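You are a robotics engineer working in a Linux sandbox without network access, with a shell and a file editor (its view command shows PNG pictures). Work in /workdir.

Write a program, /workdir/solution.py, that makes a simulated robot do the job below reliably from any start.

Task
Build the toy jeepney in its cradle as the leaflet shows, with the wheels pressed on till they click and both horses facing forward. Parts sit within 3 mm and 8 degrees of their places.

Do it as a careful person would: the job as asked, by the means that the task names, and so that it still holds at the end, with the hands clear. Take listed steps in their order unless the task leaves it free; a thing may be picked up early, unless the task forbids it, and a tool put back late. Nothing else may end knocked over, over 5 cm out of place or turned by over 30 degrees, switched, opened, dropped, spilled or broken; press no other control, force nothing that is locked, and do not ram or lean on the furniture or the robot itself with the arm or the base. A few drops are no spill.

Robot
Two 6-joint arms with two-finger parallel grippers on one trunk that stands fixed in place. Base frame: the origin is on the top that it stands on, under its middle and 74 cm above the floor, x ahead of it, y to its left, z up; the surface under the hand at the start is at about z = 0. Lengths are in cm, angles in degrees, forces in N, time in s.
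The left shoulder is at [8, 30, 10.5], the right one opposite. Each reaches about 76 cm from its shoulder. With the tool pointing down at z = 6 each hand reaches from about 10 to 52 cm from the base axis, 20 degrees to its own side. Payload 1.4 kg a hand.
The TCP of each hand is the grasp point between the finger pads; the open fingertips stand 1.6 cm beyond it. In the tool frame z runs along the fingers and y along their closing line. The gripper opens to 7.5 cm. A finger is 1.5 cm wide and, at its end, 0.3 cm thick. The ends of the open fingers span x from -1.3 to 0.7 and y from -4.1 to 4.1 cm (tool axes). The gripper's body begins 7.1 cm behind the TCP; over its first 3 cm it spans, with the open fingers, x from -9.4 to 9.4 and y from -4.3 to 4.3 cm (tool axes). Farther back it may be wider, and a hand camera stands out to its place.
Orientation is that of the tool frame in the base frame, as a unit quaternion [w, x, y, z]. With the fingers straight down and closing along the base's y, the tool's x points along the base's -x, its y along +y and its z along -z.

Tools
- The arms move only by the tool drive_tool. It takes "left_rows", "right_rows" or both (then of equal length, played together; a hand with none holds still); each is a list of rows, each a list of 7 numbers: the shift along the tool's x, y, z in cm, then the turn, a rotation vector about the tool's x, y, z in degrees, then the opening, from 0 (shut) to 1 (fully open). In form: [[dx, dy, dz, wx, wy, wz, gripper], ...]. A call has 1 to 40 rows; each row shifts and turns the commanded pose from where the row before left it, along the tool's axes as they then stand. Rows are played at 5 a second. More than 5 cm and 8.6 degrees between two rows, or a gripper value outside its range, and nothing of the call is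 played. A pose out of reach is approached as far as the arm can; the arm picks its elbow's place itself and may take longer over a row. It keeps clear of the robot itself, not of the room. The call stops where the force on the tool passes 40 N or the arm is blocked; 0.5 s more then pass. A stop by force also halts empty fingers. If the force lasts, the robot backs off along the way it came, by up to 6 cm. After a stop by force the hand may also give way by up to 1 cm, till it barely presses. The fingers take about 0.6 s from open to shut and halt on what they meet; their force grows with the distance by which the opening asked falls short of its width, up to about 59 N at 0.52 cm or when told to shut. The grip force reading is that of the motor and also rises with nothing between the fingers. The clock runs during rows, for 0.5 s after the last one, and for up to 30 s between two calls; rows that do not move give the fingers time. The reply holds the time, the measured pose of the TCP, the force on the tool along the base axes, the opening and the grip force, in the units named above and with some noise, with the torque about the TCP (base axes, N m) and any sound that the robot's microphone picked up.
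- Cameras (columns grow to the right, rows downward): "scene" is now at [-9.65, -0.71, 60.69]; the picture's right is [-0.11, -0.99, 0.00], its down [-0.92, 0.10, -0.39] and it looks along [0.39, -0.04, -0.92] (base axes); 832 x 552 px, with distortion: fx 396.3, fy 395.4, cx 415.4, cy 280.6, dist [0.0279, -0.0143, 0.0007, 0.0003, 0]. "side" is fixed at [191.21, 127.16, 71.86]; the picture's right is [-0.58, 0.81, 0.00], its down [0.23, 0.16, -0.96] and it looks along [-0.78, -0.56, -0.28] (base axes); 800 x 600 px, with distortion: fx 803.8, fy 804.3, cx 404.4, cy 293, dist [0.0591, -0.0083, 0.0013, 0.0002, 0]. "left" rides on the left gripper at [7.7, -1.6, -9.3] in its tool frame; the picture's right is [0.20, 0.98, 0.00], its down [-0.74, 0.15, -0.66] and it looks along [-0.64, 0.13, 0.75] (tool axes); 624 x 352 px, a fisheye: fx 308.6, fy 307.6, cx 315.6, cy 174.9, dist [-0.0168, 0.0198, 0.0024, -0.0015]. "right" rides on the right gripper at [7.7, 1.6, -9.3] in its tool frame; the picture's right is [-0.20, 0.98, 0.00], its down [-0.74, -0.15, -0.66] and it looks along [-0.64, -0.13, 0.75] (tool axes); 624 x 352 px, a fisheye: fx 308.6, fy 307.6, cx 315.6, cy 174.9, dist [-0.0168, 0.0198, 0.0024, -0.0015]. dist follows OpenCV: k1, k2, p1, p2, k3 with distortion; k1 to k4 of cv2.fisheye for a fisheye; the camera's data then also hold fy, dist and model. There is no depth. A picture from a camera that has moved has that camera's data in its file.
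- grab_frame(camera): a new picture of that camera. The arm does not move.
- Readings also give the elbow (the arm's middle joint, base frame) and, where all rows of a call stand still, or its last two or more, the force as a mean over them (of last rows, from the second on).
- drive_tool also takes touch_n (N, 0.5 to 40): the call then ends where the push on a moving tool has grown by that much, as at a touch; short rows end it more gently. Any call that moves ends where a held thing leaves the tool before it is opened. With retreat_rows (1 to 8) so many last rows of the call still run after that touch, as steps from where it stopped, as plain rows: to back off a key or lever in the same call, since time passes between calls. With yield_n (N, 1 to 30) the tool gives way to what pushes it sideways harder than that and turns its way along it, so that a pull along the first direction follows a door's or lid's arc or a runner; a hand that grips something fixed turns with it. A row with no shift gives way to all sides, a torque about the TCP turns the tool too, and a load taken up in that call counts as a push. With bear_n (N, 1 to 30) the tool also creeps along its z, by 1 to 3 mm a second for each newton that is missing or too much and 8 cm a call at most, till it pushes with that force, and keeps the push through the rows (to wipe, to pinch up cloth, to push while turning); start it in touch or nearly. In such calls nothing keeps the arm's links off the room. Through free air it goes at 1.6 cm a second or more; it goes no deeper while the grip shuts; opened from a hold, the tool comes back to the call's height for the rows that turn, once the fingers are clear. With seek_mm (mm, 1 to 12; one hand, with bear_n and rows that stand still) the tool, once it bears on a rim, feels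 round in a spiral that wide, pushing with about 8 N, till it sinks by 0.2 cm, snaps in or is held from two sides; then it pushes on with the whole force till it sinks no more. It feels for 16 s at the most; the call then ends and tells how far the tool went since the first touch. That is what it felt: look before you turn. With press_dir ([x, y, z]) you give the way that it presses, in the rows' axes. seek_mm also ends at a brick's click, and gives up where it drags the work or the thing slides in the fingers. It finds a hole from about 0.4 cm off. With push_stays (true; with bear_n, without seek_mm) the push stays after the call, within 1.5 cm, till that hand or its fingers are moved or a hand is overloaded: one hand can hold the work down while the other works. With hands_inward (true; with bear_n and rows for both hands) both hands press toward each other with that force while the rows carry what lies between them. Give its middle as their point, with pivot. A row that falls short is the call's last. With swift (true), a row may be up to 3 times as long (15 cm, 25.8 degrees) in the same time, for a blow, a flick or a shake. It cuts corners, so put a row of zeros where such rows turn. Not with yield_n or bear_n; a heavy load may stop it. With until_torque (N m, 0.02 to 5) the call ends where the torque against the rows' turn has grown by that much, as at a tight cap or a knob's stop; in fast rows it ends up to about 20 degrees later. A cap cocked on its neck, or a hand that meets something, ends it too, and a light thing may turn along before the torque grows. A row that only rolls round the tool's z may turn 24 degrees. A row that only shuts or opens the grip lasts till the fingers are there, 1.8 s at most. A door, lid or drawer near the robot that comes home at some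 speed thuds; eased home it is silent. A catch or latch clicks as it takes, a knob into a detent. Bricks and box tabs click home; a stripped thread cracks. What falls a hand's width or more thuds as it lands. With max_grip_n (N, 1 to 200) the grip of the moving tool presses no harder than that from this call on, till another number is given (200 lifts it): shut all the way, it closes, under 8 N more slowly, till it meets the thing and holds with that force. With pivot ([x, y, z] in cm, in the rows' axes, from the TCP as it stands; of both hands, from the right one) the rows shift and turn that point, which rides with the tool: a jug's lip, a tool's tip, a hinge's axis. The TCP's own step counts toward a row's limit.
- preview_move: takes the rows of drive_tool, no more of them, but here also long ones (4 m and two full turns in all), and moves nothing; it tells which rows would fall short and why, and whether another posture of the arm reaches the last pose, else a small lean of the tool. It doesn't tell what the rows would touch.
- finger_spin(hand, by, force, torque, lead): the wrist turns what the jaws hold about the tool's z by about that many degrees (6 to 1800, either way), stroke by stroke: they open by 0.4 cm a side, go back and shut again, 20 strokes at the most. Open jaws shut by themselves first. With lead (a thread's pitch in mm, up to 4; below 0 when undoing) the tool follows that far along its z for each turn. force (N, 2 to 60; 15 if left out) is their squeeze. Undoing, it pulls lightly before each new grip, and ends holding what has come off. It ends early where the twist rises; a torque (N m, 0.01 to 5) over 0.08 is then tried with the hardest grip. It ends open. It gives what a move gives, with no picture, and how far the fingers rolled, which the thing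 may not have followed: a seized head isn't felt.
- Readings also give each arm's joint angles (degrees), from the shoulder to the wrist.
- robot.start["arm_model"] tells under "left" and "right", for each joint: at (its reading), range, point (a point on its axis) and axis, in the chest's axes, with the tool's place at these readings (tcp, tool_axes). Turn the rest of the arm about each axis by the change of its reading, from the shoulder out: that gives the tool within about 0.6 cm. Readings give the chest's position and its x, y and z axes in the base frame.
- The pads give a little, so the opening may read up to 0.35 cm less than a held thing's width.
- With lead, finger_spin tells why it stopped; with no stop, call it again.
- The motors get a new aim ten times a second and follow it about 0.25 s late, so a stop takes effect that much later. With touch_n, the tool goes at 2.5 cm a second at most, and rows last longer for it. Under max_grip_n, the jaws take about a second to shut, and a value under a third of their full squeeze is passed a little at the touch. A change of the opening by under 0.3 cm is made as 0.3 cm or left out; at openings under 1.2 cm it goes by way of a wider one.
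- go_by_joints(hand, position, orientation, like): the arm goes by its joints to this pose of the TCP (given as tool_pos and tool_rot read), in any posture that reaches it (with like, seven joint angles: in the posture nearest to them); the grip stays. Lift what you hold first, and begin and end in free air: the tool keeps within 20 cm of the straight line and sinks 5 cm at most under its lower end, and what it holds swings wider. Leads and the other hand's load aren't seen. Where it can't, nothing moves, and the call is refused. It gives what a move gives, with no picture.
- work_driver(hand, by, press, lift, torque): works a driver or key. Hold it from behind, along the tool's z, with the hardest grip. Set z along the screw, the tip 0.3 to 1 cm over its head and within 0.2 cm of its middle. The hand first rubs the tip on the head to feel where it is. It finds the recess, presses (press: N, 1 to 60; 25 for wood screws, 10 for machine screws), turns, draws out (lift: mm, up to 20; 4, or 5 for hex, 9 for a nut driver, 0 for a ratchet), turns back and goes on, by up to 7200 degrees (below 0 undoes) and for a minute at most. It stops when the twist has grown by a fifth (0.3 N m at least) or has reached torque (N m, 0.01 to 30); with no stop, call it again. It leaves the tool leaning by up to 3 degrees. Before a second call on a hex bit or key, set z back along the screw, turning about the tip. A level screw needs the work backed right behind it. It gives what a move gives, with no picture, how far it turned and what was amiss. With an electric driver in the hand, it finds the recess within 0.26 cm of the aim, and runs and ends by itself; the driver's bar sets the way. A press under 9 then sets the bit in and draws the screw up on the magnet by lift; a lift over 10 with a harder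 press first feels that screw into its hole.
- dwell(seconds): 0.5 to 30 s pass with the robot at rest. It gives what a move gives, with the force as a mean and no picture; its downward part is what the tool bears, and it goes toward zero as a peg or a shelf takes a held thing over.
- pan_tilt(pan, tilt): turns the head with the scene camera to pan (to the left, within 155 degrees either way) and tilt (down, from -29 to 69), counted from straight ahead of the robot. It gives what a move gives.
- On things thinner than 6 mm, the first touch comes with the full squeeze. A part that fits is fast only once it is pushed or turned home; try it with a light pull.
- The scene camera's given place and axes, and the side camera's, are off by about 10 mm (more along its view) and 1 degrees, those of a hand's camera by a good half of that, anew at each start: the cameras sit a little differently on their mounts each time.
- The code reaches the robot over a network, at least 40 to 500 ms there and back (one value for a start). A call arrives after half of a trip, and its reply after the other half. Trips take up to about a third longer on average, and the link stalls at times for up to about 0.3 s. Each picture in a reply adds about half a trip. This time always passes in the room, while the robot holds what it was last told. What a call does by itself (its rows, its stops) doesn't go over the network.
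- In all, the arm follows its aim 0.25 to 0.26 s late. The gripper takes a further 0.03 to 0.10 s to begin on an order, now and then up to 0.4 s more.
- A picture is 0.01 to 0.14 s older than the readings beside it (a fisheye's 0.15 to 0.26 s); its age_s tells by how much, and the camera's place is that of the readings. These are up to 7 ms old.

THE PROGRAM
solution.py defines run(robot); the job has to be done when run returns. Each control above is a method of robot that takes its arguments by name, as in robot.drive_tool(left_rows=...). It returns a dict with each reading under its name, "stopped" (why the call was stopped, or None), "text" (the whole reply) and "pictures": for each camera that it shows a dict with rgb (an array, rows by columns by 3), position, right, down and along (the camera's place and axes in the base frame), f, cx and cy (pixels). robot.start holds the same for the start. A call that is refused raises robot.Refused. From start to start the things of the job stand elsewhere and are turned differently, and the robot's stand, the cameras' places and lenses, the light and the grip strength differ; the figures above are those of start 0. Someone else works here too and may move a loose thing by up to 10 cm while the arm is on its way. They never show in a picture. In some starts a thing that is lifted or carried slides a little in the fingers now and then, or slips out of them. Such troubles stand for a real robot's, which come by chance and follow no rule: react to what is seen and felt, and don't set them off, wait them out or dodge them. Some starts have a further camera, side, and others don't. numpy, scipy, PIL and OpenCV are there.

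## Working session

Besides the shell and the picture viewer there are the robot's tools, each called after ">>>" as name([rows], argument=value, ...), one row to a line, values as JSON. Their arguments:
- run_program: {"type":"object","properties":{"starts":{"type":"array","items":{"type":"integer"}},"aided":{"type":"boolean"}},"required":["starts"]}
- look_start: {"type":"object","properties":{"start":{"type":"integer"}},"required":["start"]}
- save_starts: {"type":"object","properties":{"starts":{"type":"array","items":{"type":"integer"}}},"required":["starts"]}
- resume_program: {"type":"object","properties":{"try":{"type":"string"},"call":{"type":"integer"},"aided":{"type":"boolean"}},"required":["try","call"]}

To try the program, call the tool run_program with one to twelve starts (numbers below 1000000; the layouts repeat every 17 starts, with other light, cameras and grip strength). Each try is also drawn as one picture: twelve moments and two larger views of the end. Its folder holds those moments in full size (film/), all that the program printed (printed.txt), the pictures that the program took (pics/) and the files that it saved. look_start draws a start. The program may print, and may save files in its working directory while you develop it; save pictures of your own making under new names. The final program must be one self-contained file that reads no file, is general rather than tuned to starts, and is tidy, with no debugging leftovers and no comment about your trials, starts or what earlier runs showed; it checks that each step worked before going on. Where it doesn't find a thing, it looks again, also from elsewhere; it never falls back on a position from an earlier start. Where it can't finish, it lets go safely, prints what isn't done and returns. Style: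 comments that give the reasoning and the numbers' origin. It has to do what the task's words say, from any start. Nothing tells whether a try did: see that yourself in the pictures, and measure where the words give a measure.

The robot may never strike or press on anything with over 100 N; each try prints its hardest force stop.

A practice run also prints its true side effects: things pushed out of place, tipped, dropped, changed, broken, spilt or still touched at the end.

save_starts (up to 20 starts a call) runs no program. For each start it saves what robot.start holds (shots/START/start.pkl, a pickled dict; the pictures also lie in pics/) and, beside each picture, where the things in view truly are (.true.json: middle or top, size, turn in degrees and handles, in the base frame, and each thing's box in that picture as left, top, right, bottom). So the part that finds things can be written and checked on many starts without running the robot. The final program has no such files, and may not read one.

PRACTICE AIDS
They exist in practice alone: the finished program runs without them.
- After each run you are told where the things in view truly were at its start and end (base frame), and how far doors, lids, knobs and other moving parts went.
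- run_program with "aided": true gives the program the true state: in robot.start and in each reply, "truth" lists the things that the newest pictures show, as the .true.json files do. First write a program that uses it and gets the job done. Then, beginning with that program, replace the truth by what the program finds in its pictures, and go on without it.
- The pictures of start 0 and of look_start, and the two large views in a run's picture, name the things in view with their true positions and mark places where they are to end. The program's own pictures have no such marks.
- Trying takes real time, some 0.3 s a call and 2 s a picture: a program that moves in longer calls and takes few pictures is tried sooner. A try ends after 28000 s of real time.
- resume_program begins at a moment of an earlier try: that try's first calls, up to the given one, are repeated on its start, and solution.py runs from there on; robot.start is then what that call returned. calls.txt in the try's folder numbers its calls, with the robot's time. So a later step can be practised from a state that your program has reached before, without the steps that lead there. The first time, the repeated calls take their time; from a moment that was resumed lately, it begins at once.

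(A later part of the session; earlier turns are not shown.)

View /workdir/v/m.jpg

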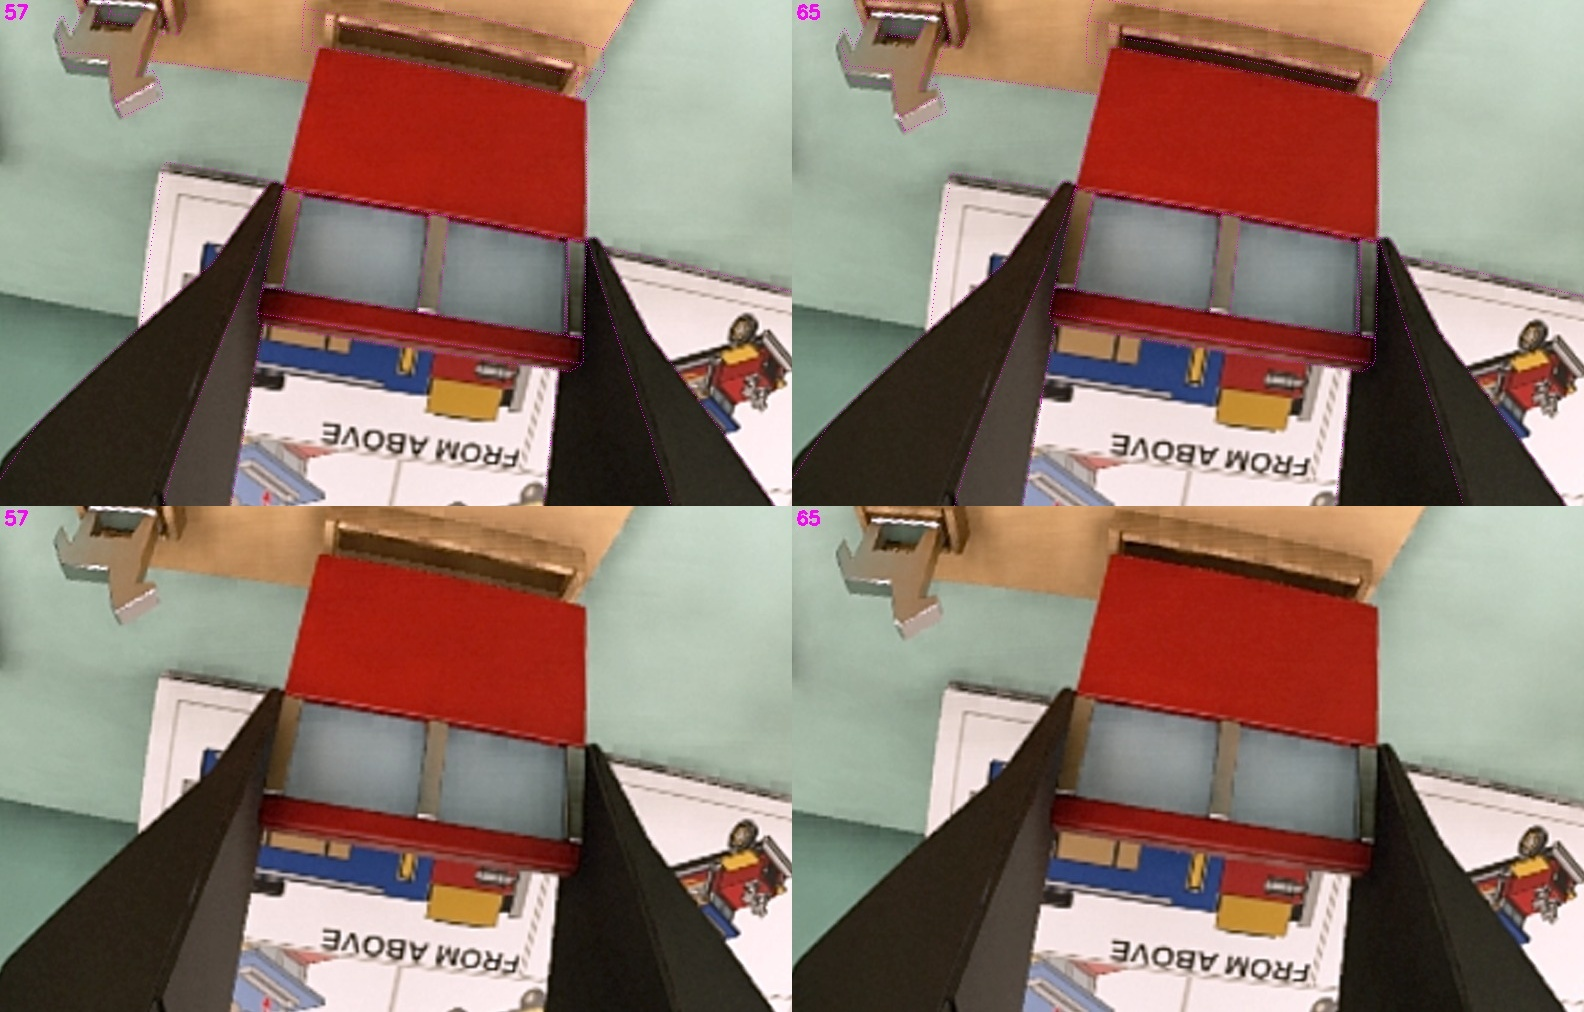

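```bash
cd /workdir; wc -l src/*.py; cat src/b_kit.py src/a_geom.py
```

```text
   177 src/a_geom.py
   139 src/b_kit.py
   267 src/c_vision.py
    75 src/d_arm.py
   184 src/e_belief.py
   197 src/f_world.py
   139 src/g_plan.py
   149 src/h_arm.py
   115 src/i_grips.py
   241 src/j_planner.py
   228 src/k_scout.py
   366 src/l_builder.py
  2277 total


# ----------------------------------------------------------------------------------------------
# The kit, as measured from close pictures. Each part's frame has the jeepney's front towards -x
# and z = 0 at its underside; a wheel's origin is its middle, with the hub towards +y.
# ----------------------------------------------------------------------------------------------
SIDES = (-1, 1)
DECK, RAIL_TOP, WALL = 4.78, 5.49, 0.23
AXLES_X, AXLE_Z, AXLE_TIP, COLLAR = (-8.9, 7.1), 3.0, 5.4, 4.33
BOARD_TOP = 0.8


def chassis_solids():
    solids = [box(-12.57, 12.3, -4.17, 4.17, 3.65, DECK, BLACK),
              box(-13.36, -12.76, -4.46, 4.46, 3.5, 4.4, CHROME),      # bumper
              box(12.3, 13.38, -1.72, 1.72, 3.75, 3.95, CHROME),        # rear step
              box(-11.55, 11.37, -2.6, 2.6, 0, 1.94, WOOD),            # cradle
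              box(-11.55, 11.37, -2.6, 2.6, 1.94, 3.65, ANY)]
    solids += socket(-4.39, 0, 0.47, 3.17, WALL, DECK, RAIL_TOP, BLACK)
    for s in SIDES:
        solids += socket(4.19, s * 3.55, 7.61, 0.47, WALL, DECK, RAIL_TOP, BLACK, flush=s)
        for x in AXLES_X:
            solids += [box(x - 0.7, x + 0.7, s * 2.6, s * 4.2, 2.28, 3.65, BLACK),
                       rod((x, AXLE_Z), 0.57, 1, s * 4.2, s * COLLAR, CHROME),
                       rod((x, AXLE_Z), 0.26, 1, s * COLLAR, s * AXLE_TIP, CHROME, 0.22, 8)]
    for peg in [(2.2, 1.95), (2.2, -1.95), (9.2, 1.95), (9.2, -1.95), (-10.6, 0), (-6.8, 0)]:
        solids += [rod(peg, 0.29, 2, DECK, 5.39, WOOD, sides=10), rod(peg, 0.29, 2, 5.39, 5.62, WOOD, 0.18, 10)]
    return solids


def board_slots(side):
    """Kind, place and half opening of the slots in the parts board on that side of the chassis."""
    def slot(kind, x, y, degrees, z, half):
        return kind, flat(x, side * y, degrees * DEG, z), half
    hub_out = 0 if side > 0 else 180
    return [slot("wheel", -8.5, -4.0, hub_out, 3.0, (1.76, 0.84)), slot("wheel", 0, -4.0, hub_out, 3.0, (1.76, 0.84)),
            slot("panel", -4.0, 4.0, 0, BOARD_TOP, (7.66, 0.49)),
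            slot("horse", 9.55, 4.8, 90 * side, BOARD_TOP, (0.48, 1.04)),
            slot("windscreen", 9.5, -3.0, 0, BOARD_TOP, (0.5, 3.2))]


def board_solids(side):
    solids = [box(-12.42, 12.42, -6.43, 6.43, 0, BOARD_TOP, WOOD)]
    for _, T, half in board_slots(side):
        solids += socket(*T[:2, 3], *half, WALL, BOARD_TOP, 1.52, WOOD, WOOD)
    return solids


def bonnet_solids():
    solids = [box(-3.47, 3.57, -2.73, 2.73, 0, 3.31, RED), box(-3.63, -3.47, -1.49, 1.49, 0.53, 2.9, ANY)]
    for s in SIDES:
        solids += [box(-2.86, 2.71, s * 2.73, s * 5.59, 0.78, 1.02, YELLOW),
                   rod((s * 2.16, 2.2), 0.47, 0, -3.75, -3.47, CHROME)]
        solids += socket(-1.79, s * 1.6, 1.02, 0.51, 0.2, 3.31, 4.0, RED)
    return solids


def roof_solids():
    solids = [box(-8.94, 8.94, -4.29, 4.29, 0.54, 1.16, BLUE), box(-2.54, 5.3, -1.96, 1.96, 1.16, 2.87, WOOD)]
    solids += [box(x - 0.14, x + 0.14, -1.98, 1.98, 1.16, 2.89, BLACK) for x in (-0.81, 3.64)]
    solids += socket(-7.08, 0, 0.47, 2.73, WALL, 1.16, 1.74, BLUE)
    for s in SIDES:
        solids += [box(-8.59, 9.0, s * 4.04, s * 4.3, 0, 0.54, YELLOW),
                   box(-5.65, 8.29, s * 3.83, s * 4.17, 1.16, 1.62, mirroring(BLUE, CHROME))]
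    return solids


def panel_solids():
    bands = [(0, 0.8, ANY), (0.8, 2.23, RED), (2.23, 2.55, YELLOW), (2.55, 3.18, CHROME), (5.47, 6.17, YELLOW)]
    return [box(-7.46, 7.46, -0.33, 0.33, *band) for band in bands] + \
           [box(x - 0.25, x + 0.25, -0.33, 0.33, 3.18, 5.47, CHROME) for x in (-7.21, -3.6, 0, 3.6, 7.21)]


def windscreen_solids():
    return [box(-0.33, 0.33, -3.03, 3.03, 0, 3.61, RED), box(-0.33, 0.33, -3.03, 3.03, 5.65, 6.15, RED),
            box(-0.1, 0.1, -2.7, 2.7, 3.61, 5.65, ANY)] + \
           [box(-0.33, 0.33, y - 0.18, y + 0.18, 3.61, 5.65, CHROME) for y in (-2.85, 0, 2.85)]


def wheel_solids():
    shoulders = [rod((0, 0), 2.18, 1, s * 0.5, s * 0.67, BLACK, 1.92, 24) for s in SIDES]
    return [rod((0, 0), 2.18, 1, -0.5, 0.5, BLACK, sides=24), *shoulders,
            rod((0, 0), 1.33, 1, 0.67, 0.7, YELLOW, sides=16), rod((0, 0), 0.79, 1, 0.7, 0.73, CHROME)]


def horse_solids():
    outlines = [[(-1.05, 0.55), (-0.6, 0.55), (-0.6, 1.4), (-1.05, 1.4)],      # forelegs
                [(0.5, 0.55), (0.9, 0.55), (0.9, 1.4), (0.5, 1.4)],            # hind legs
                [(-1.05, 1.4), (0.9, 1.4), (0.9, 2.35), (-1.05, 2.35)],        # body
                [(-1.05, 2.35), (-0.3, 2.35), (-0.9, 3.52), (-1.12, 2.8)],     # neck
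                [(-1.7, 2.9), (-1.45, 2.6), (-1.12, 2.8), (-0.9, 3.52)],       # head
                [(0.9, 1.8), (1.38, 1.25), (1.42, 1.55), (0.9, 2.25)]]         # tail
    return [box(-0.9, 0.9, -0.38, 0.38, 0, 0.55, CHROME)] + [prism(o, 1, -0.29, 0.29, CHROME) for o in outlines]


SHAPES = {kind: Shape(solids) for kind, solids in {
    "chassis": chassis_solids(), "left board": board_solids(1), "right board": board_solids(-1),
    "bonnet": bonnet_solids(), "roof": roof_solids(), "panel": panel_solids(),
    "windscreen": windscreen_solids(), "horse": horse_solids(), "wheel": wheel_solids(),
    "bench": [box(-4.97, 4.97, -0.78, 0.78, 0, 1.23, WOOD), box(-4.91, 4.91, -0.74, 0.74, 1.23, 2.12, GREEN)],
    "sign": [box(-0.33, 0.33, -2.56, 2.56, 0, 2.59, CREAM)],
    "leaflet": [prism([(-9.65, 0), (9.65, 0), (5.6, 26.5), (5.3, 26.5)], 1, -21, 21, PAPER)],
}.items()}


# The ways (rotation vectors, degrees) in which a part can lie, besides standing upright.
TUMBLED = {"wheel": [(90, 0, 0), (-90, 0, 0)], "sign": [(0, 90, 0)], "windscreen": [(0, 90, 0)], "panel": [(90, 0, 0)],
           "horse": [(90, 0, 0), (-90, 0, 0)], "bench": [(90, 0, 0), (180, 0, 0)]}


def resting(kind, degrees):
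    """The pose of a part that lies on the table over the origin, turned by this rotation vector."""
    shape, R = SHAPES[kind], rot(np.array(degrees) * DEG)
    middle = R @ shape.centre
    return pose(R, (-middle[0], -middle[1], -(shape.a @ R[2]).min()))


# The robot's own bodies that show in pictures: the fingers' slides, an arm's foot, the head's pole.
SLIDES = Shape([box(-9.0, 0.6, -4.5, 4.5, -9.0, -6.2, FINGER)])
FOOT = Shape([box(-3.8, 3.8, -10.2, 10.2, 0, 0.6, FINGER), rod((0, 0), 5.2, 2, 0.6, 14, FINGER)])
POLE = Shape([rod((0, 0), 4.6, 2, 0, 4.5, ANY), rod((0, 0), 3.4, 2, 4.5, 11, FINGER),
              prism([(-3, -2), (1.5, -2), (1.5, 2), (-3, 2)], 2, 11, 66, FINGER,
                    [(-17, -2), (-12, -2), (-12, 2), (-17, 2)])])


OPEN = 7.5
PAD = np.array([-0.1, 0, 0.9])      # the point between the pads, near their tips, that goes on a part


def hand_shape(width):
    """Both fingers in the tool frame: wedges with a straight front edge at +x."""
    sections = [(1.6, -0.68, 0, 0.29), (-1.04, -2.92, 0.06, 0.73), (-4.7, -6.25, 0.3, 2.25), (-6.6, -8.6, 0.3, 2.6)]
    solids = []
    for s in SIDES:
        rings = [[(x, s * (width / 2 + y)) for x, y in ((0.54, inner), (0.54, outer), (back, outer), (back, inner))]
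                 for _, back, inner, outer in sections]
        solids += [prism(rings[k], 2, sections[k][0], sections[k + 1][0], FINGER, rings[k + 1]) for k in range(3)]
    return Shape(solids)
import collections
import contextlib
import functools
import itertools

import cv2
import numpy as np
from scipy.ndimage import minimum_filter
from scipy.sparse.csgraph import dijkstra
from scipy.spatial import cKDTree
from scipy.spatial.transform import Rotation

# ----------------------------------------------------------------------------------------------
# Poses are 4 x 4 matrices; lengths are in cm and angles in radians unless a name says degrees.
# ----------------------------------------------------------------------------------------------
DEG = np.pi / 180
UP = np.array([0.0, 0.0, 1.0])


def rot(v):
    return cv2.Rodrigues(np.asarray(v, float))[0]


def rotvec(R):
    return Rotation.from_matrix(R).as_rotvec()


def pose(R=None, p=(0, 0, 0)):
    T = np.eye(4)
    if R is not None:
        T[:3, :3] = R
    T[:3, 3] = p
    return T


def shift(x, y=None, z=None):
    return pose(None, x if y is None else (x, y, z))


def flat(x, y, yaw, z=0.0):
    return pose(rot([0, 0, yaw]), (x, y, z))


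def inv(T):
    return pose(T[:3, :3].T, -T[:3, :3].T @ T[:3, 3])


def apply(T, P):
    return np.asarray(P) @ T[:3, :3].T + T[:3, 3]


def twist(d):
    """The pose for a small step d = (shift, rotation vector)."""
    return pose(rot(d[3:]), d[:3])


def untwist(T):
    return np.r_[T[:3, 3], rotvec(T[:3, :3])]


def adjoint(T):
    """Turns a small step in T's own axes into the same step in the axes that T is given in."""
    R = T[:3, :3]
    return np.block([[R, np.cross(T[:3, 3], R.T).T], [np.zeros((3, 3)), R]])


def yaw_of(T):
    return np.arctan2(T[1, 0] - T[0, 1], T[0, 0] + T[1, 1])


def unit(v):
    return v / (np.linalg.norm(v, axis=-1, keepdims=True) + 1e-12)


# ----------------------------------------------------------------------------------------------
# Shapes: every thing is a union of convex solids, each with a colour class.
# ----------------------------------------------------------------------------------------------
TABLE, BLACK, CHROME, WOOD, RED, YELLOW, BLUE, GREEN, ANY, FINGER, PAPER, LIGHT, CREAM = range(13)


def prism(outline, axis, lo, hi, colour, far=None, smooth=False):
    """An outline in the two other axes, drawn out along `axis`; `far` is its shape at `hi`."""
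    rings = [np.insert(np.array(o, float), axis, v, axis=1)
             for o, v in ((outline, lo), (outline if far is None else far, hi))]
    return rings[0], rings[1], colour, smooth


def box(x0, x1, y0, y1, z0, z1, colour):
    return prism([(x0, y0), (x1, y0), (x1, y1), (x0, y1)], 2, z0, z1, colour)


def rod(centre, radius, axis, lo, hi, colour, far=None, sides=12):
    a = (np.arange(sides) + 0.5) * 2 * np.pi / sides
    ring = np.c_[np.cos(a), np.sin(a)] / np.sqrt(np.cos(np.pi / sides))
    return prism(centre + radius * ring, axis, lo, hi, colour,
                 centre + (far or radius) * ring, smooth=True)


def mirroring(floor, outside, top=CHROME):
    """The colours of a chrome box's faces: upright ones show the floor that lies before them."""
    return [floor, floor, outside, floor, top, top]


def socket(x, y, half_x, half_y, wall, z0, z1, floor, top=CHROME, flush=0):
    """Four walls round an opening. The one towards y = `flush` stands at the floor's very edge."""
    X, Y = half_x + wall, half_y + wall
    return [box(x - X, x + X, y + s * half_y, y + s * Y, z0, z1, mirroring(floor, top if s == flush else floor, top))
            for s in (-1, 1)] + \
           [box(x + s * half_x, x + s * X, y - half_y, y + half_y, z0, z1, mirroring(floor, floor, top)) for s in (-1, 1)]


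def moved(solids, T):
    return [(apply(T, a), apply(T, b), *rest) for a, b, *rest in solids]


class Shape:
    """The faces of some solids, for casting rays, and their edges, for matching with pictures."""

    def __init__(self, solids):
        self.solids = solids
        normals, offsets, colours, first, edges = [], [], [], [], []
        for index, (a, b, colour, smooth) in enumerate(solids):
            n, k = len(a), sum(map(len, normals))
            a1, b1 = np.roll(a, -1, 0), np.roll(b, -1, 0)
            N = unit(np.vstack([np.cross(b1 - a, b - a1), np.cross(a, a1).sum(0), np.cross(b, b1).sum(0)]))
            on = np.vstack([(a + a1 + b + b1) / 4, a.mean(0), b.mean(0)])
            N *= np.sign(((on - (a + b).mean(0) / 2) * N).sum(1))[:, None]
            normals.append(N)
            offsets.append((N * on).sum(1))
            colours += list(np.broadcast_to(colour, n + 2))
            first.append(k)
            for i in range(n):
                edges += [(a[i], a1[i], k + i, k + n, False, index), (b[i], b1[i], k + i, k + n + 1, False, index),
                          (a[i], b[i], k + i, k + (i - 1) % n, smooth, index)]
        self.normal, self.offset = np.vstack(normals), np.concatenate(offsets)
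        self.colour, self.first = np.array(colours), np.array(first + [len(colours)])
        self.a, self.b, self.face1, self.face2, self.smooth, self.owner = map(np.array, zip(*edges))
        corners = [np.vstack(s[:2]) for s in solids]
        self.lo, self.hi = np.array([c.min(0) for c in corners]), np.array([c.max(0) for c in corners])
        self.centre = (self.lo.min(0) + self.hi.max(0)) / 2
        self.radius = np.linalg.norm(self.hi.max(0) - self.centre)

    def cast(self, eye, rays):
        """Distance to the first face that each unit ray meets (inf for none), and that face."""
        depth, face = np.full(len(rays), np.inf), np.zeros(len(rays), int)
        step = 1 / (rays.T + 1e-12)
        near, far = np.zeros((len(self.lo), len(rays))), np.inf
        for k in range(3):
            t0, t1 = np.outer(self.lo[:, k] - eye[k], step[k]), np.outer(self.hi[:, k] - eye[k], step[k])
            near, far = np.maximum(near, np.minimum(t0, t1)), np.minimum(far, np.maximum(t0, t1))
        in_bounds = near <= far
        for s in np.flatnonzero(in_bounds.any(1)):
            i, f = np.flatnonzero(in_bounds[s]), slice(self.first[s], self.first[s + 1])
            slope = rays[i] @ self.normal[f].T + 1e-12
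            t = (self.offset[f] - self.normal[f] @ eye) / slope
            entries = np.where(slope < 0, t, -np.inf)
            entry = entries.max(1)
            hit = (entry < np.where(slope > 0, t, np.inf).min(1)) & (entry > 0) & (entry < depth[i])
            depth[i[hit]], face[i[hit]] = entry[hit], entries[hit].argmax(1) + self.first[s]
        return depth, face

    def distance(self, P):
        """Distance of points from the shape: exact for boxes, else it errs on the small side."""
        to_faces = np.maximum.reduceat(P @ self.normal.T - self.offset, self.first[:-1], axis=1)
        to_box = sum(np.maximum(np.abs(P[:, k, None] - (lo + hi) / 2) - (hi - lo) / 2, 0) ** 2
                     for k, (lo, hi) in enumerate(zip(self.lo.T, self.hi.T)))
        return np.where(to_faces > 0, np.maximum(to_faces, np.sqrt(to_box)), to_faces).min(1)

    def skin(self):
        """Points along all edges, about a centimetre apart."""
        spacing = 1.2
        counts = np.ceil(np.linalg.norm(self.b - self.a, axis=1) / spacing).astype(int) + 1
        P = np.vstack([np.linspace(a, b, n) for a, b, n in zip(self.a, self.b, counts)])
        cells = np.rint(P / (0.7 * spacing))
        outer_first = np.argsort(-np.linalg.norm(P - self.centre, axis=1))
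        return P[outer_first][np.unique(cells[outer_first], axis=0, return_index=True)[1]]
```

```bash
cd /workdir; cat src/l_builder.py
```

```text
# ----------------------------------------------------------------------------------------------
# The work.
# ----------------------------------------------------------------------------------------------
JUST_GRIPPED = spread((0.06, 0.03, 0.05), (0.7, 1.5, 0.7))
JUST_LEFT = spread((0.12, 0.1, 0.18), (1.5, 2, 1.5))
CARRIED = spread((0.05, 0.005, 0.04), (0.1, 1, 0.1))
TOUCHED = spread((0.06, 0.06, 0), (0, 0, 0.4))      # the play of the chassis in its cradle
# Offsets tried in turn when a part lands on a rim, along and across the line of sight, in units of
# the play: 0.15 cm in a slot or on a peg, 0.22 cm on an axle.
HOPS = [(0, 0), (0, 0), (-1, 0), (1, 0), (0, 1), (0, -1), (-2, 0), (2, 0)]
EASY_REACH = 62     # cm from an arm's foot; a grip reaches 68 cm at most, and then only at a slant


class Builder(Scout):
    def __init__(self, robot):
        super().__init__(robot)
        self.failed, self.dragged = [], collections.defaultdict(list)

    # ---- Taking a part ----

    def sight(self, arm, part):
        """Makes sure that the part, and the board that it may be in, are where they were."""
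        before, found = part.pose, self.look(arm, part)
        for thing in part.chain:
            if found[thing] is False and thing is not self.chassis:
                thing.lost = True
                raise Setback(f"the {thing.kind} is not where it was")
        if np.linalg.norm(untwist(inv(before) @ part.pose) / spread(2.5, 25)) > 1:
            raise Setback(f"the {part.kind} has been moved")

    def approach(self, arm, part, aim, opening):
        """Goes to the pose aim(), which follows the part. A part that may have been moved or is
        known only roughly is first looked at from higher up."""
        doubt = np.trace(self.world.belief.doubt(self.world.belief.between(arm.hand, part)[1])[:3, :3])
        if part.holder is None or doubt > 0.4 ** 2:
            for higher in (shift(5 * UP) @ aim(), shift(2 * UP) @ aim() @ shift(0, 0, -5)):
                q, room = arm.hand.posture(higher)
                if room > 0 and Space(self.world, arm.hand, max(opening, 4)).clearance(q)[0] > 1:
                    arm.travel(q, max(opening, 4))
                    self.sight(arm, part)
                    break
        q, room = arm.hand.posture(aim())
        if room < -1 * DEG:
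            raise Setback("out of reach")
        arm.travel(q, opening)
        self.sight(arm, part)

    def pick(self, move):
        arm, part, opening = self.use(move.hand), move.part, move.opening

        def aim(back=0):
            return part.pose @ move.grip @ move.skew @ shift(0, 0, -back)
        self.approach(arm, part, lambda: arm.stood_off(aim()), opening)
        arm.settle(arm.stood_off(aim()), 0.6)
        arm.glide(aim(STAND_OFF / 2))
        self.sight(arm, part)
        arm.settle(aim(STAND_OFF / 2), 0.3)
        if arm.glide(aim(), 0.7) or arm.miss(aim()) > 0.8:
            arm.glide(arm.stood_off(aim()))
            raise Setback(f"something is in the way of the {part.kind}")
        arm.open_to(0)
        trace("gripped", self, arm, move)
        # The pads give a little. A horse that is taken lengthwise may be met at its tail or its rump.
        if abs(arm.width - move.width + 0.1) > (0.6 if part.kind == "horse" and move.width > 1 else 0.4):
            arm.let_go(opening)
            part.loosen(NUDGED[0])
            part.lost = not self.look(arm, part)[part]
            raise Setback(f"the fingers did not close on the {part.kind}")
        arm.held_width = arm.width
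        askew = spread((0.15, 0, 0.15), (0, 4, 0)) * np.linalg.norm(rotvec(move.skew[:3, :3])) / (15 * DEG)
        part.gripped_by(arm.hand, move.grip, JUST_GRIPPED + askew)
        if np.linalg.norm(arm.reply[arm.name + "_ft_force"]) > 9:
            arm.relax()
        arm.glide(shift(LIFT) @ arm.hand.pose, 0.5)
        self.look(arm, part)

    def drag(self, part):
        """Draws a far part nearer, pressing on its edge with about 5 N. False if there is no call or
        no way for that."""
        far, hand = min(((np.linalg.norm(part.pose[:3, 3] - hand.links.foot), hand) for hand in self.arms), key=lambda pair: pair[0])
        worth_it = part.holder is None and far > EASY_REACH and len(self.dragged[part]) < 6
        plan = worth_it and plan_drag(self.world, hand, part, self.dragged[part])
        if not plan:
            return False
        (touch, pull), arm = plan, self.use(hand)
        self.dragged[part].append(touch[:3, 3])
        trace("drag", (part.pose @ touch)[:3, 3], pull, untwist(touch))
        self.approach(arm, part, lambda: shift(2.5 * UP + 1.5 * unit(pull)) @ part.pose @ touch, 0)
        arm.glide(shift(0.8 * UP) @ part.pose @ touch)
        self.sight(arm, part)
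        arm.settle(shift(0.6 * UP) @ part.pose @ touch, 0.2)
        down = arm.line_to(part.pose @ touch, 0.4)
        along = arm.line_to(shift(pull) @ part.pose @ touch, 0.6, down[-1])
        up = arm.line_to(shift(pull + 3 * UP) @ part.pose @ touch, 1.0, along[-1])
        arm.play(down + [arm.leading(T, -5 * UP) for T in down[-1:] * 3 + along] + up)
        part.local, part.lost = shift(pull) @ part.local, True
        return True

    # ---- Setting it down ----

    def turned_to_suit(self, arm, seat):
        """The seat, with the held part turned the way that suits the hand best; None if none does."""
        part = arm.load
        turns = same_looking_turns(part.kind)
        cost = pose_costs(Space(self.world, arm.hand, OPEN, [part], other_parked=True),
                          seat_pose(seat) @ turns @ inv(part.local), arm.width + SPARE_TO_LEAVE, way_out_of(seat))
        return seat._replace(local=seat.local @ turns[cost.argmin()]) if np.isfinite(cost.min()) else None

    def place(self, arm, seat):
        """Brings the held part into the seat, looking and feeling; it is still held at the end."""
        part, watch = arm.load, [arm.load] + [seat.holder] * (seat.holder is not None)
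        way = unit(way_out_of(seat))
        on_axle = abs(way @ UP) < 0.5
        depth, play = (1.05, 0.22) if on_axle else (0.8, 0.15)      # how far it goes in, and its play
        # The camera sees a panel edge-on and can't tell well where its ends are. So it goes in toe
        # first, slides up to the slot's end and then lowers its heel, as one does by hand.
        toe_first = part.kind == "panel" and seat.holder is self.chassis
        toe = np.array([7.46 * np.sign(part.local[0, 0]) * toe_first, 0, 0])
        heel_up = shift(toe - 0.5 * unit(toe)) @ pose(rot(3 * DEG * np.cross(UP, unit(toe)))) @ shift(-toe)

        def aim(gap, hop=(0, 0), stance=heel_up):
            """The tool's pose with the part `gap` cm short of its seat."""
            sight = unit(np.cross(way, np.cross(seat_pose(seat)[:3, 3] - arm.hand.camera.pose[:3, 3], way)))
            aside = play * (hop[0] * sight + hop[1] * np.cross(way, sight))
            return shift(gap * way + aside) @ seat_pose(seat) @ stance @ inv(part.local)

        def short():
            return (apply(part.pose, toe) - apply(seat_pose(seat), toe)) @ way

        def lower(to, hop, stance):
            """Goes down in short steps, so as not to press hard on a rim; False if held up."""
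            for _ in range(4):
                before, step = short(), min(short() - to, 0.33)
                if step < 0.12 or -way @ arm.reply[arm.name + "_ft_force"] < -12:
                    break
                arm.glide(aim(before - step, hop, stance), 0.2)
                trace("seated", self, arm, seat)
                if before - short() < step / 3:
                    break
            return short() < to + 0.27
        q, room = arm.hand.postures(np.array([shift(up * UP) @ aim(gap) for gap, up in ((depth + 1, 0.8), (1.5, 3), (1.5, 0))]))
        arm.travel(q[np.argmax(np.minimum(Space(self.world, arm.hand, arm.width).clearance(q), 0.4) - (room < 0))])
        part.loosen(CARRIED)
        self.look(arm, *watch)
        if seat.holder is None:
            arm.glide(aim(0.5), 0.7)
            arm.settle(aim(0.5), 0.2)
            arm.glide(aim(-0.05), 0.25)
            return
        for hop in HOPS:
            arm.glide(aim(depth + 0.35, hop), 0.6)
            self.look(arm, *watch)
            arm.settle(aim(depth + 0.3, hop), 0.11)
            trace("hover", self, arm, seat)
            arm.glide(aim(depth - 0.45, hop), 0.2)
            trace("seated", self, arm, seat)
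            if on_axle:
                if self.press(arm, -way, short):
                    return
            elif toe_first:
                if lower(0.2, hop, heel_up):
                    slide = arm.line_to(shift(seat_pose(seat)[:3, :3] @ unit(toe) * 0.8) @ arm.hand.pose, 0.25)
                    arm.play(slide + arm.line_to(aim(0.25, hop, shift(0.3 * unit(toe))), 0.2, slide[-1]))
                    trace("seated", self, arm, seat)
                    if lower(-0.05, hop, np.eye(4)):
                        return
            elif lower(-0.05, hop, np.eye(4)):
                self.centre(arm, aim(short() + 0.1, hop))
                trace("seated", self, arm, seat)
                return
            arm.glide(shift((depth + 0.35 - short()) * way) @ arm.hand.pose, 0.5)
            part.loosen(CARRIED)
            seat.holder.loosen(TOUCHED)
        raise Setback(f"the {part.kind} does not go into its place")

    def centre(self, arm, T):
        """On its way down, friction leads the arm up to 2 mm aside. That is made up before letting go:
        nothing stops the roof lengthwise, and the play of parts that sit on other parts adds up."""
        for _ in range(5):
            middle = apply(arm.load.local, arm.load.shape.centre)
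            if np.linalg.norm((apply(T, middle) - apply(arm.hand.pose, middle))[:2]) > 0.07:
                arm.glide(T, 0.2)

    def press(self, arm, way, short):
        """Pushes a wheel along its axle, harder and harder, until it is heard to click. If the first
        push leaves it far short, the axle has missed the bore."""
        unloaded, clicks = arm.reading, arm.clicks
        for newtons in (10, 16, 22, 28, 34):
            stopped = arm.lean(newtons, way, unloaded)
            trace("press", newtons, short(), untwist(inv(unloaded) @ arm.reading) / spread(1, 1))
            if stopped or arm.clicks > clicks or not -1.2 < short() < 0.8 - newtons / 30:
                break
        arm.relax()
        return arm.clicks > clicks

    def release(self, arm, seat):
        """Lets go, draws back, and tells whether the part sits in its seat."""
        part, clicked = arm.load, abs(way_out_of(seat) @ UP) < 0.5
        if seat.holder is None:
            part.hand_to(None, spread((0.1, 0.1, 0.15), 2))
        else:
            part.put(seat.holder, seat.local, IN_SLOT if clicked else JUST_LEFT)
            seat.holder.loosen(TOUCHED)
        arm.let_go(arm.width + SPARE_TO_LEAVE + 0.1)
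        if clicked:
            self.look(arm)
            return True
        sits = self.sits(part, seat, arm.shoot())
        part.lost |= sits is None
        return sits

    def sits(self, part, seat, shot):
        """Whether the part is in its seat with all its foot down; None if no picture tells. A long
        part may rest on a rim with one end, 0.74 cm up; if this picture can't rule that out, others
        are taken. The roof's place along the body shows only from the side, and has to be within
        half the tolerance, as it carries the sign."""
        foot, verdicts, eyes = np.vstack(part.shape.solids[0][:2])[::2] * (1, 1, 0), [], []
        is_roof = part is self.roof and seat.holder is not None
        for k in range(3):
            verdicts.append(self.study(shot, part)[part])
            trace("left", self, part, seat)
            if any(verdicts) and seat.holder is None:
                return True
            if any(verdicts) and k >= is_roof:
                T, rows = self.world.belief.between(seat.holder, part)
                step, off = untwist(inv(seat.local) @ T), np.abs(apply(inv(seat.local) @ T, foot) - foot)
                heights = np.c_[np.tile(UP, (len(foot), 1)), np.cross(foot, UP)] @ rows
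                doubt = 1.5 * np.sqrt(self.world.belief.doubt(heights).diagonal()) * (k < 2)
                trace("corners", off[:, 2], doubt, off[:, :2].max(0))
                if (off[:, 2] + doubt).max() < 0.37 and off[:, :2].mean(0).max() < 0.27 and abs(step[0]) * is_roof < 0.14:
                    part.put(seat.holder, seat.local @ flat(step[0], step[1], step[5]), IN_SLOT)
                    return True
            if k < 2:
                eyes.append(shot.hand.camera.pose[:3, 3])
                shot = self.view(apply(part.pose, part.shape.centre), [part], eyes, part.pose[:3, 1] if is_roof else None)
        part.lost = not any(verdicts) and verdicts.count(False) > 1
        return False if any(verdicts) or part.lost else None

    # ---- The steps ----

    def carry_out(self, move):
        """Makes a move; gives the seat in which the part then sits."""
        trace("move", self, move)
        arm, part = self.arms[move.hand], move.part
        self.failed.append(move)        # until it has worked
        if arm.load is not part:
            self.pick(move)
        turned = self.turned_to_suit(arm, move.seat)
        if turned is None:
            raise Setback(f"the {part.kind} sits in the fingers otherwise than planned")
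        self.place(arm, turned)
        if not self.release(arm, turned):
            raise Setback(f"the {part.kind} does not sit right")
        self.failed.pop()
        return move.seat

    def in_the_way(self, part, seat):
        """The waiting part, nearest first, without which this one could be taken and set in place."""
        places = np.array([part.pose[:3, 3], seat_pose(seat)[:3, 3]])

        def distance(thing):
            return cKDTree(apply(thing.pose, thing.shape.skin)).query(places)[0].min()
        near = sorted((thing for thing in self.world.things if thing.known and thing.kind in FACES and thing is not part
                       and thing.holder in (None, *self.boards.values()) and distance(thing) < 16), key=distance)

        def possible(without):
            planner = Planner(self.world, part, without)
            return np.isfinite(planner.take.min() + planner.leaves(seat).min())
        if near and not possible(()) and possible(near):
            return next((thing for thing in near if possible([thing])), near[0])
        return None

    def take_stock(self, needed):
        for thing in self.world.things:
            if not thing.known and all(link.known for link in thing.chain[:-1]):
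                if thing in needed or thing not in self.missing:
                    self.search(thing)
                if thing in needed and not thing.known:
                    raise Impasse(f"the {thing.kind} was not found")

    def advance(self, part, seat):
        """Does the next thing that brings the part nearer to its seat. True once it sits there."""
        held = next((arm.load for arm in self.arms.values() if arm.load), None)
        if held is None:
            self.take_stock(part.chain + seat.holder.chain)
        places = [seat_pose(seat)[:3, 3], part.pose[:3, 3]]
        if held in (None, part):
            planner = Planner(self.world, part, failed=self.failed)
            if planner.take.min() > 6 and self.drag(part):
                return False
            move = planner.next_move(seat)
            if np.isfinite(move.cost):
                return self.carry_out(move) is seat
        other = held or self.in_the_way(part, seat)
        move = other and Planner(self.world, other, keep_off=places, failed=self.failed).to_stop()
        if move and np.isfinite(move.cost):
            self.carry_out(move)
        else:
            part.lost = held is None
            raise Impasse(f"there is no way to bring the {part.kind} to its place")
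        return False

    def mount(self, part, seat):
        """Gives up after many tries, or when no plan is found thrice, with a fresh look in between."""
        reason, impasses = "it took too many moves", 0
        for _ in range(18):
            try:
                if self.advance(part, seat):
                    return
            except Setback as setback:
                reason = str(setback)
                trace("SETBACK", reason)
                impasses += isinstance(setback, Impasse)
                if impasses == 3:
                    break
        raise Setback(reason)

    def make_good(self, part, seat):
        """Looks at a mounted part again, and sets it right if a later step has disturbed it."""
        part.loosen(JUST_LEFT)
        if self.sits(part, seat, self.view(apply(part.pose, part.shape.centre), [part])) is False:
            self.mount(part, seat)

    def clear_hands(self):
        """Sets down what is still held, and parks the arms."""
        for arm, _ in itertools.product(self.arms.values(), range(3)):
            with contextlib.suppress(Setback):
                move = arm.load and Planner(self.world, arm.load).to_stop()
                if move and np.isfinite(move.cost):
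                    self.carry_out(move)
                if np.abs(arm.q - arm.hand.parking).max() > 0.1:
                    arm.travel(arm.hand.parking)

    def steps(self):
        """The leaflet's steps: each part with its seat."""
        def on(holder, x, y, z):
            return Seat(holder, shift(x, y, z), LIFT)
        chassis, stock = self.chassis, self.stock
        steps = [(stock[side][k], Seat(chassis, flat(x, side * 5.05, (1 - side) * np.pi / 2, AXLE_Z), np.array([0, side * 1.5, 0])))
                 for side in (1, -1) for k, x in enumerate(AXLES_X)]
        steps += [(bench, on(chassis, 5.7, side * 1.95, DECK)) for bench, side in zip(self.benches, SIDES)]
        steps += [(stock[1][4], on(chassis, -4.39, 0, DECK)), (self.bonnet, on(chassis, -8.76, 0, DECK))]
        steps += [(stock[side][2], on(chassis, 4.19, side * 3.55, DECK)) for side in SIDES]
        steps += [(self.roof, on(chassis, 3.3, 0, 10.41)), (self.sign, on(self.roof, -7.08, 0, 1.16))]
        return steps + [(stock[side][3], on(self.bonnet, -1.79, side * 1.6, 3.31)) for side in SIDES]


def run(robot):
    builder = Builder(robot)
    steps = builder.steps()
    # The last four parts sit loosely on top, where the hand goes on working: they are checked again.
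    todo = [(builder.mount, *step) for step in steps] + [(builder.make_good, *step) for step in steps[-4:]]
    builder.survey()
    try:
        while todo:
            action, part, seat = todo[0]
            trace("step", builder, len(steps) + 4 - len(todo))
            action(part, seat)
            todo.pop(0)
        print("The jeepney is built.")
    except Setback as setback:
        left = [part.kind for action, part, _ in todo if action == builder.mount] or [todo[0][1].kind]
        print(f"Stopped, as {setback}. Not in place: {', '.join(left)}.")
    builder.clear_hands()
```

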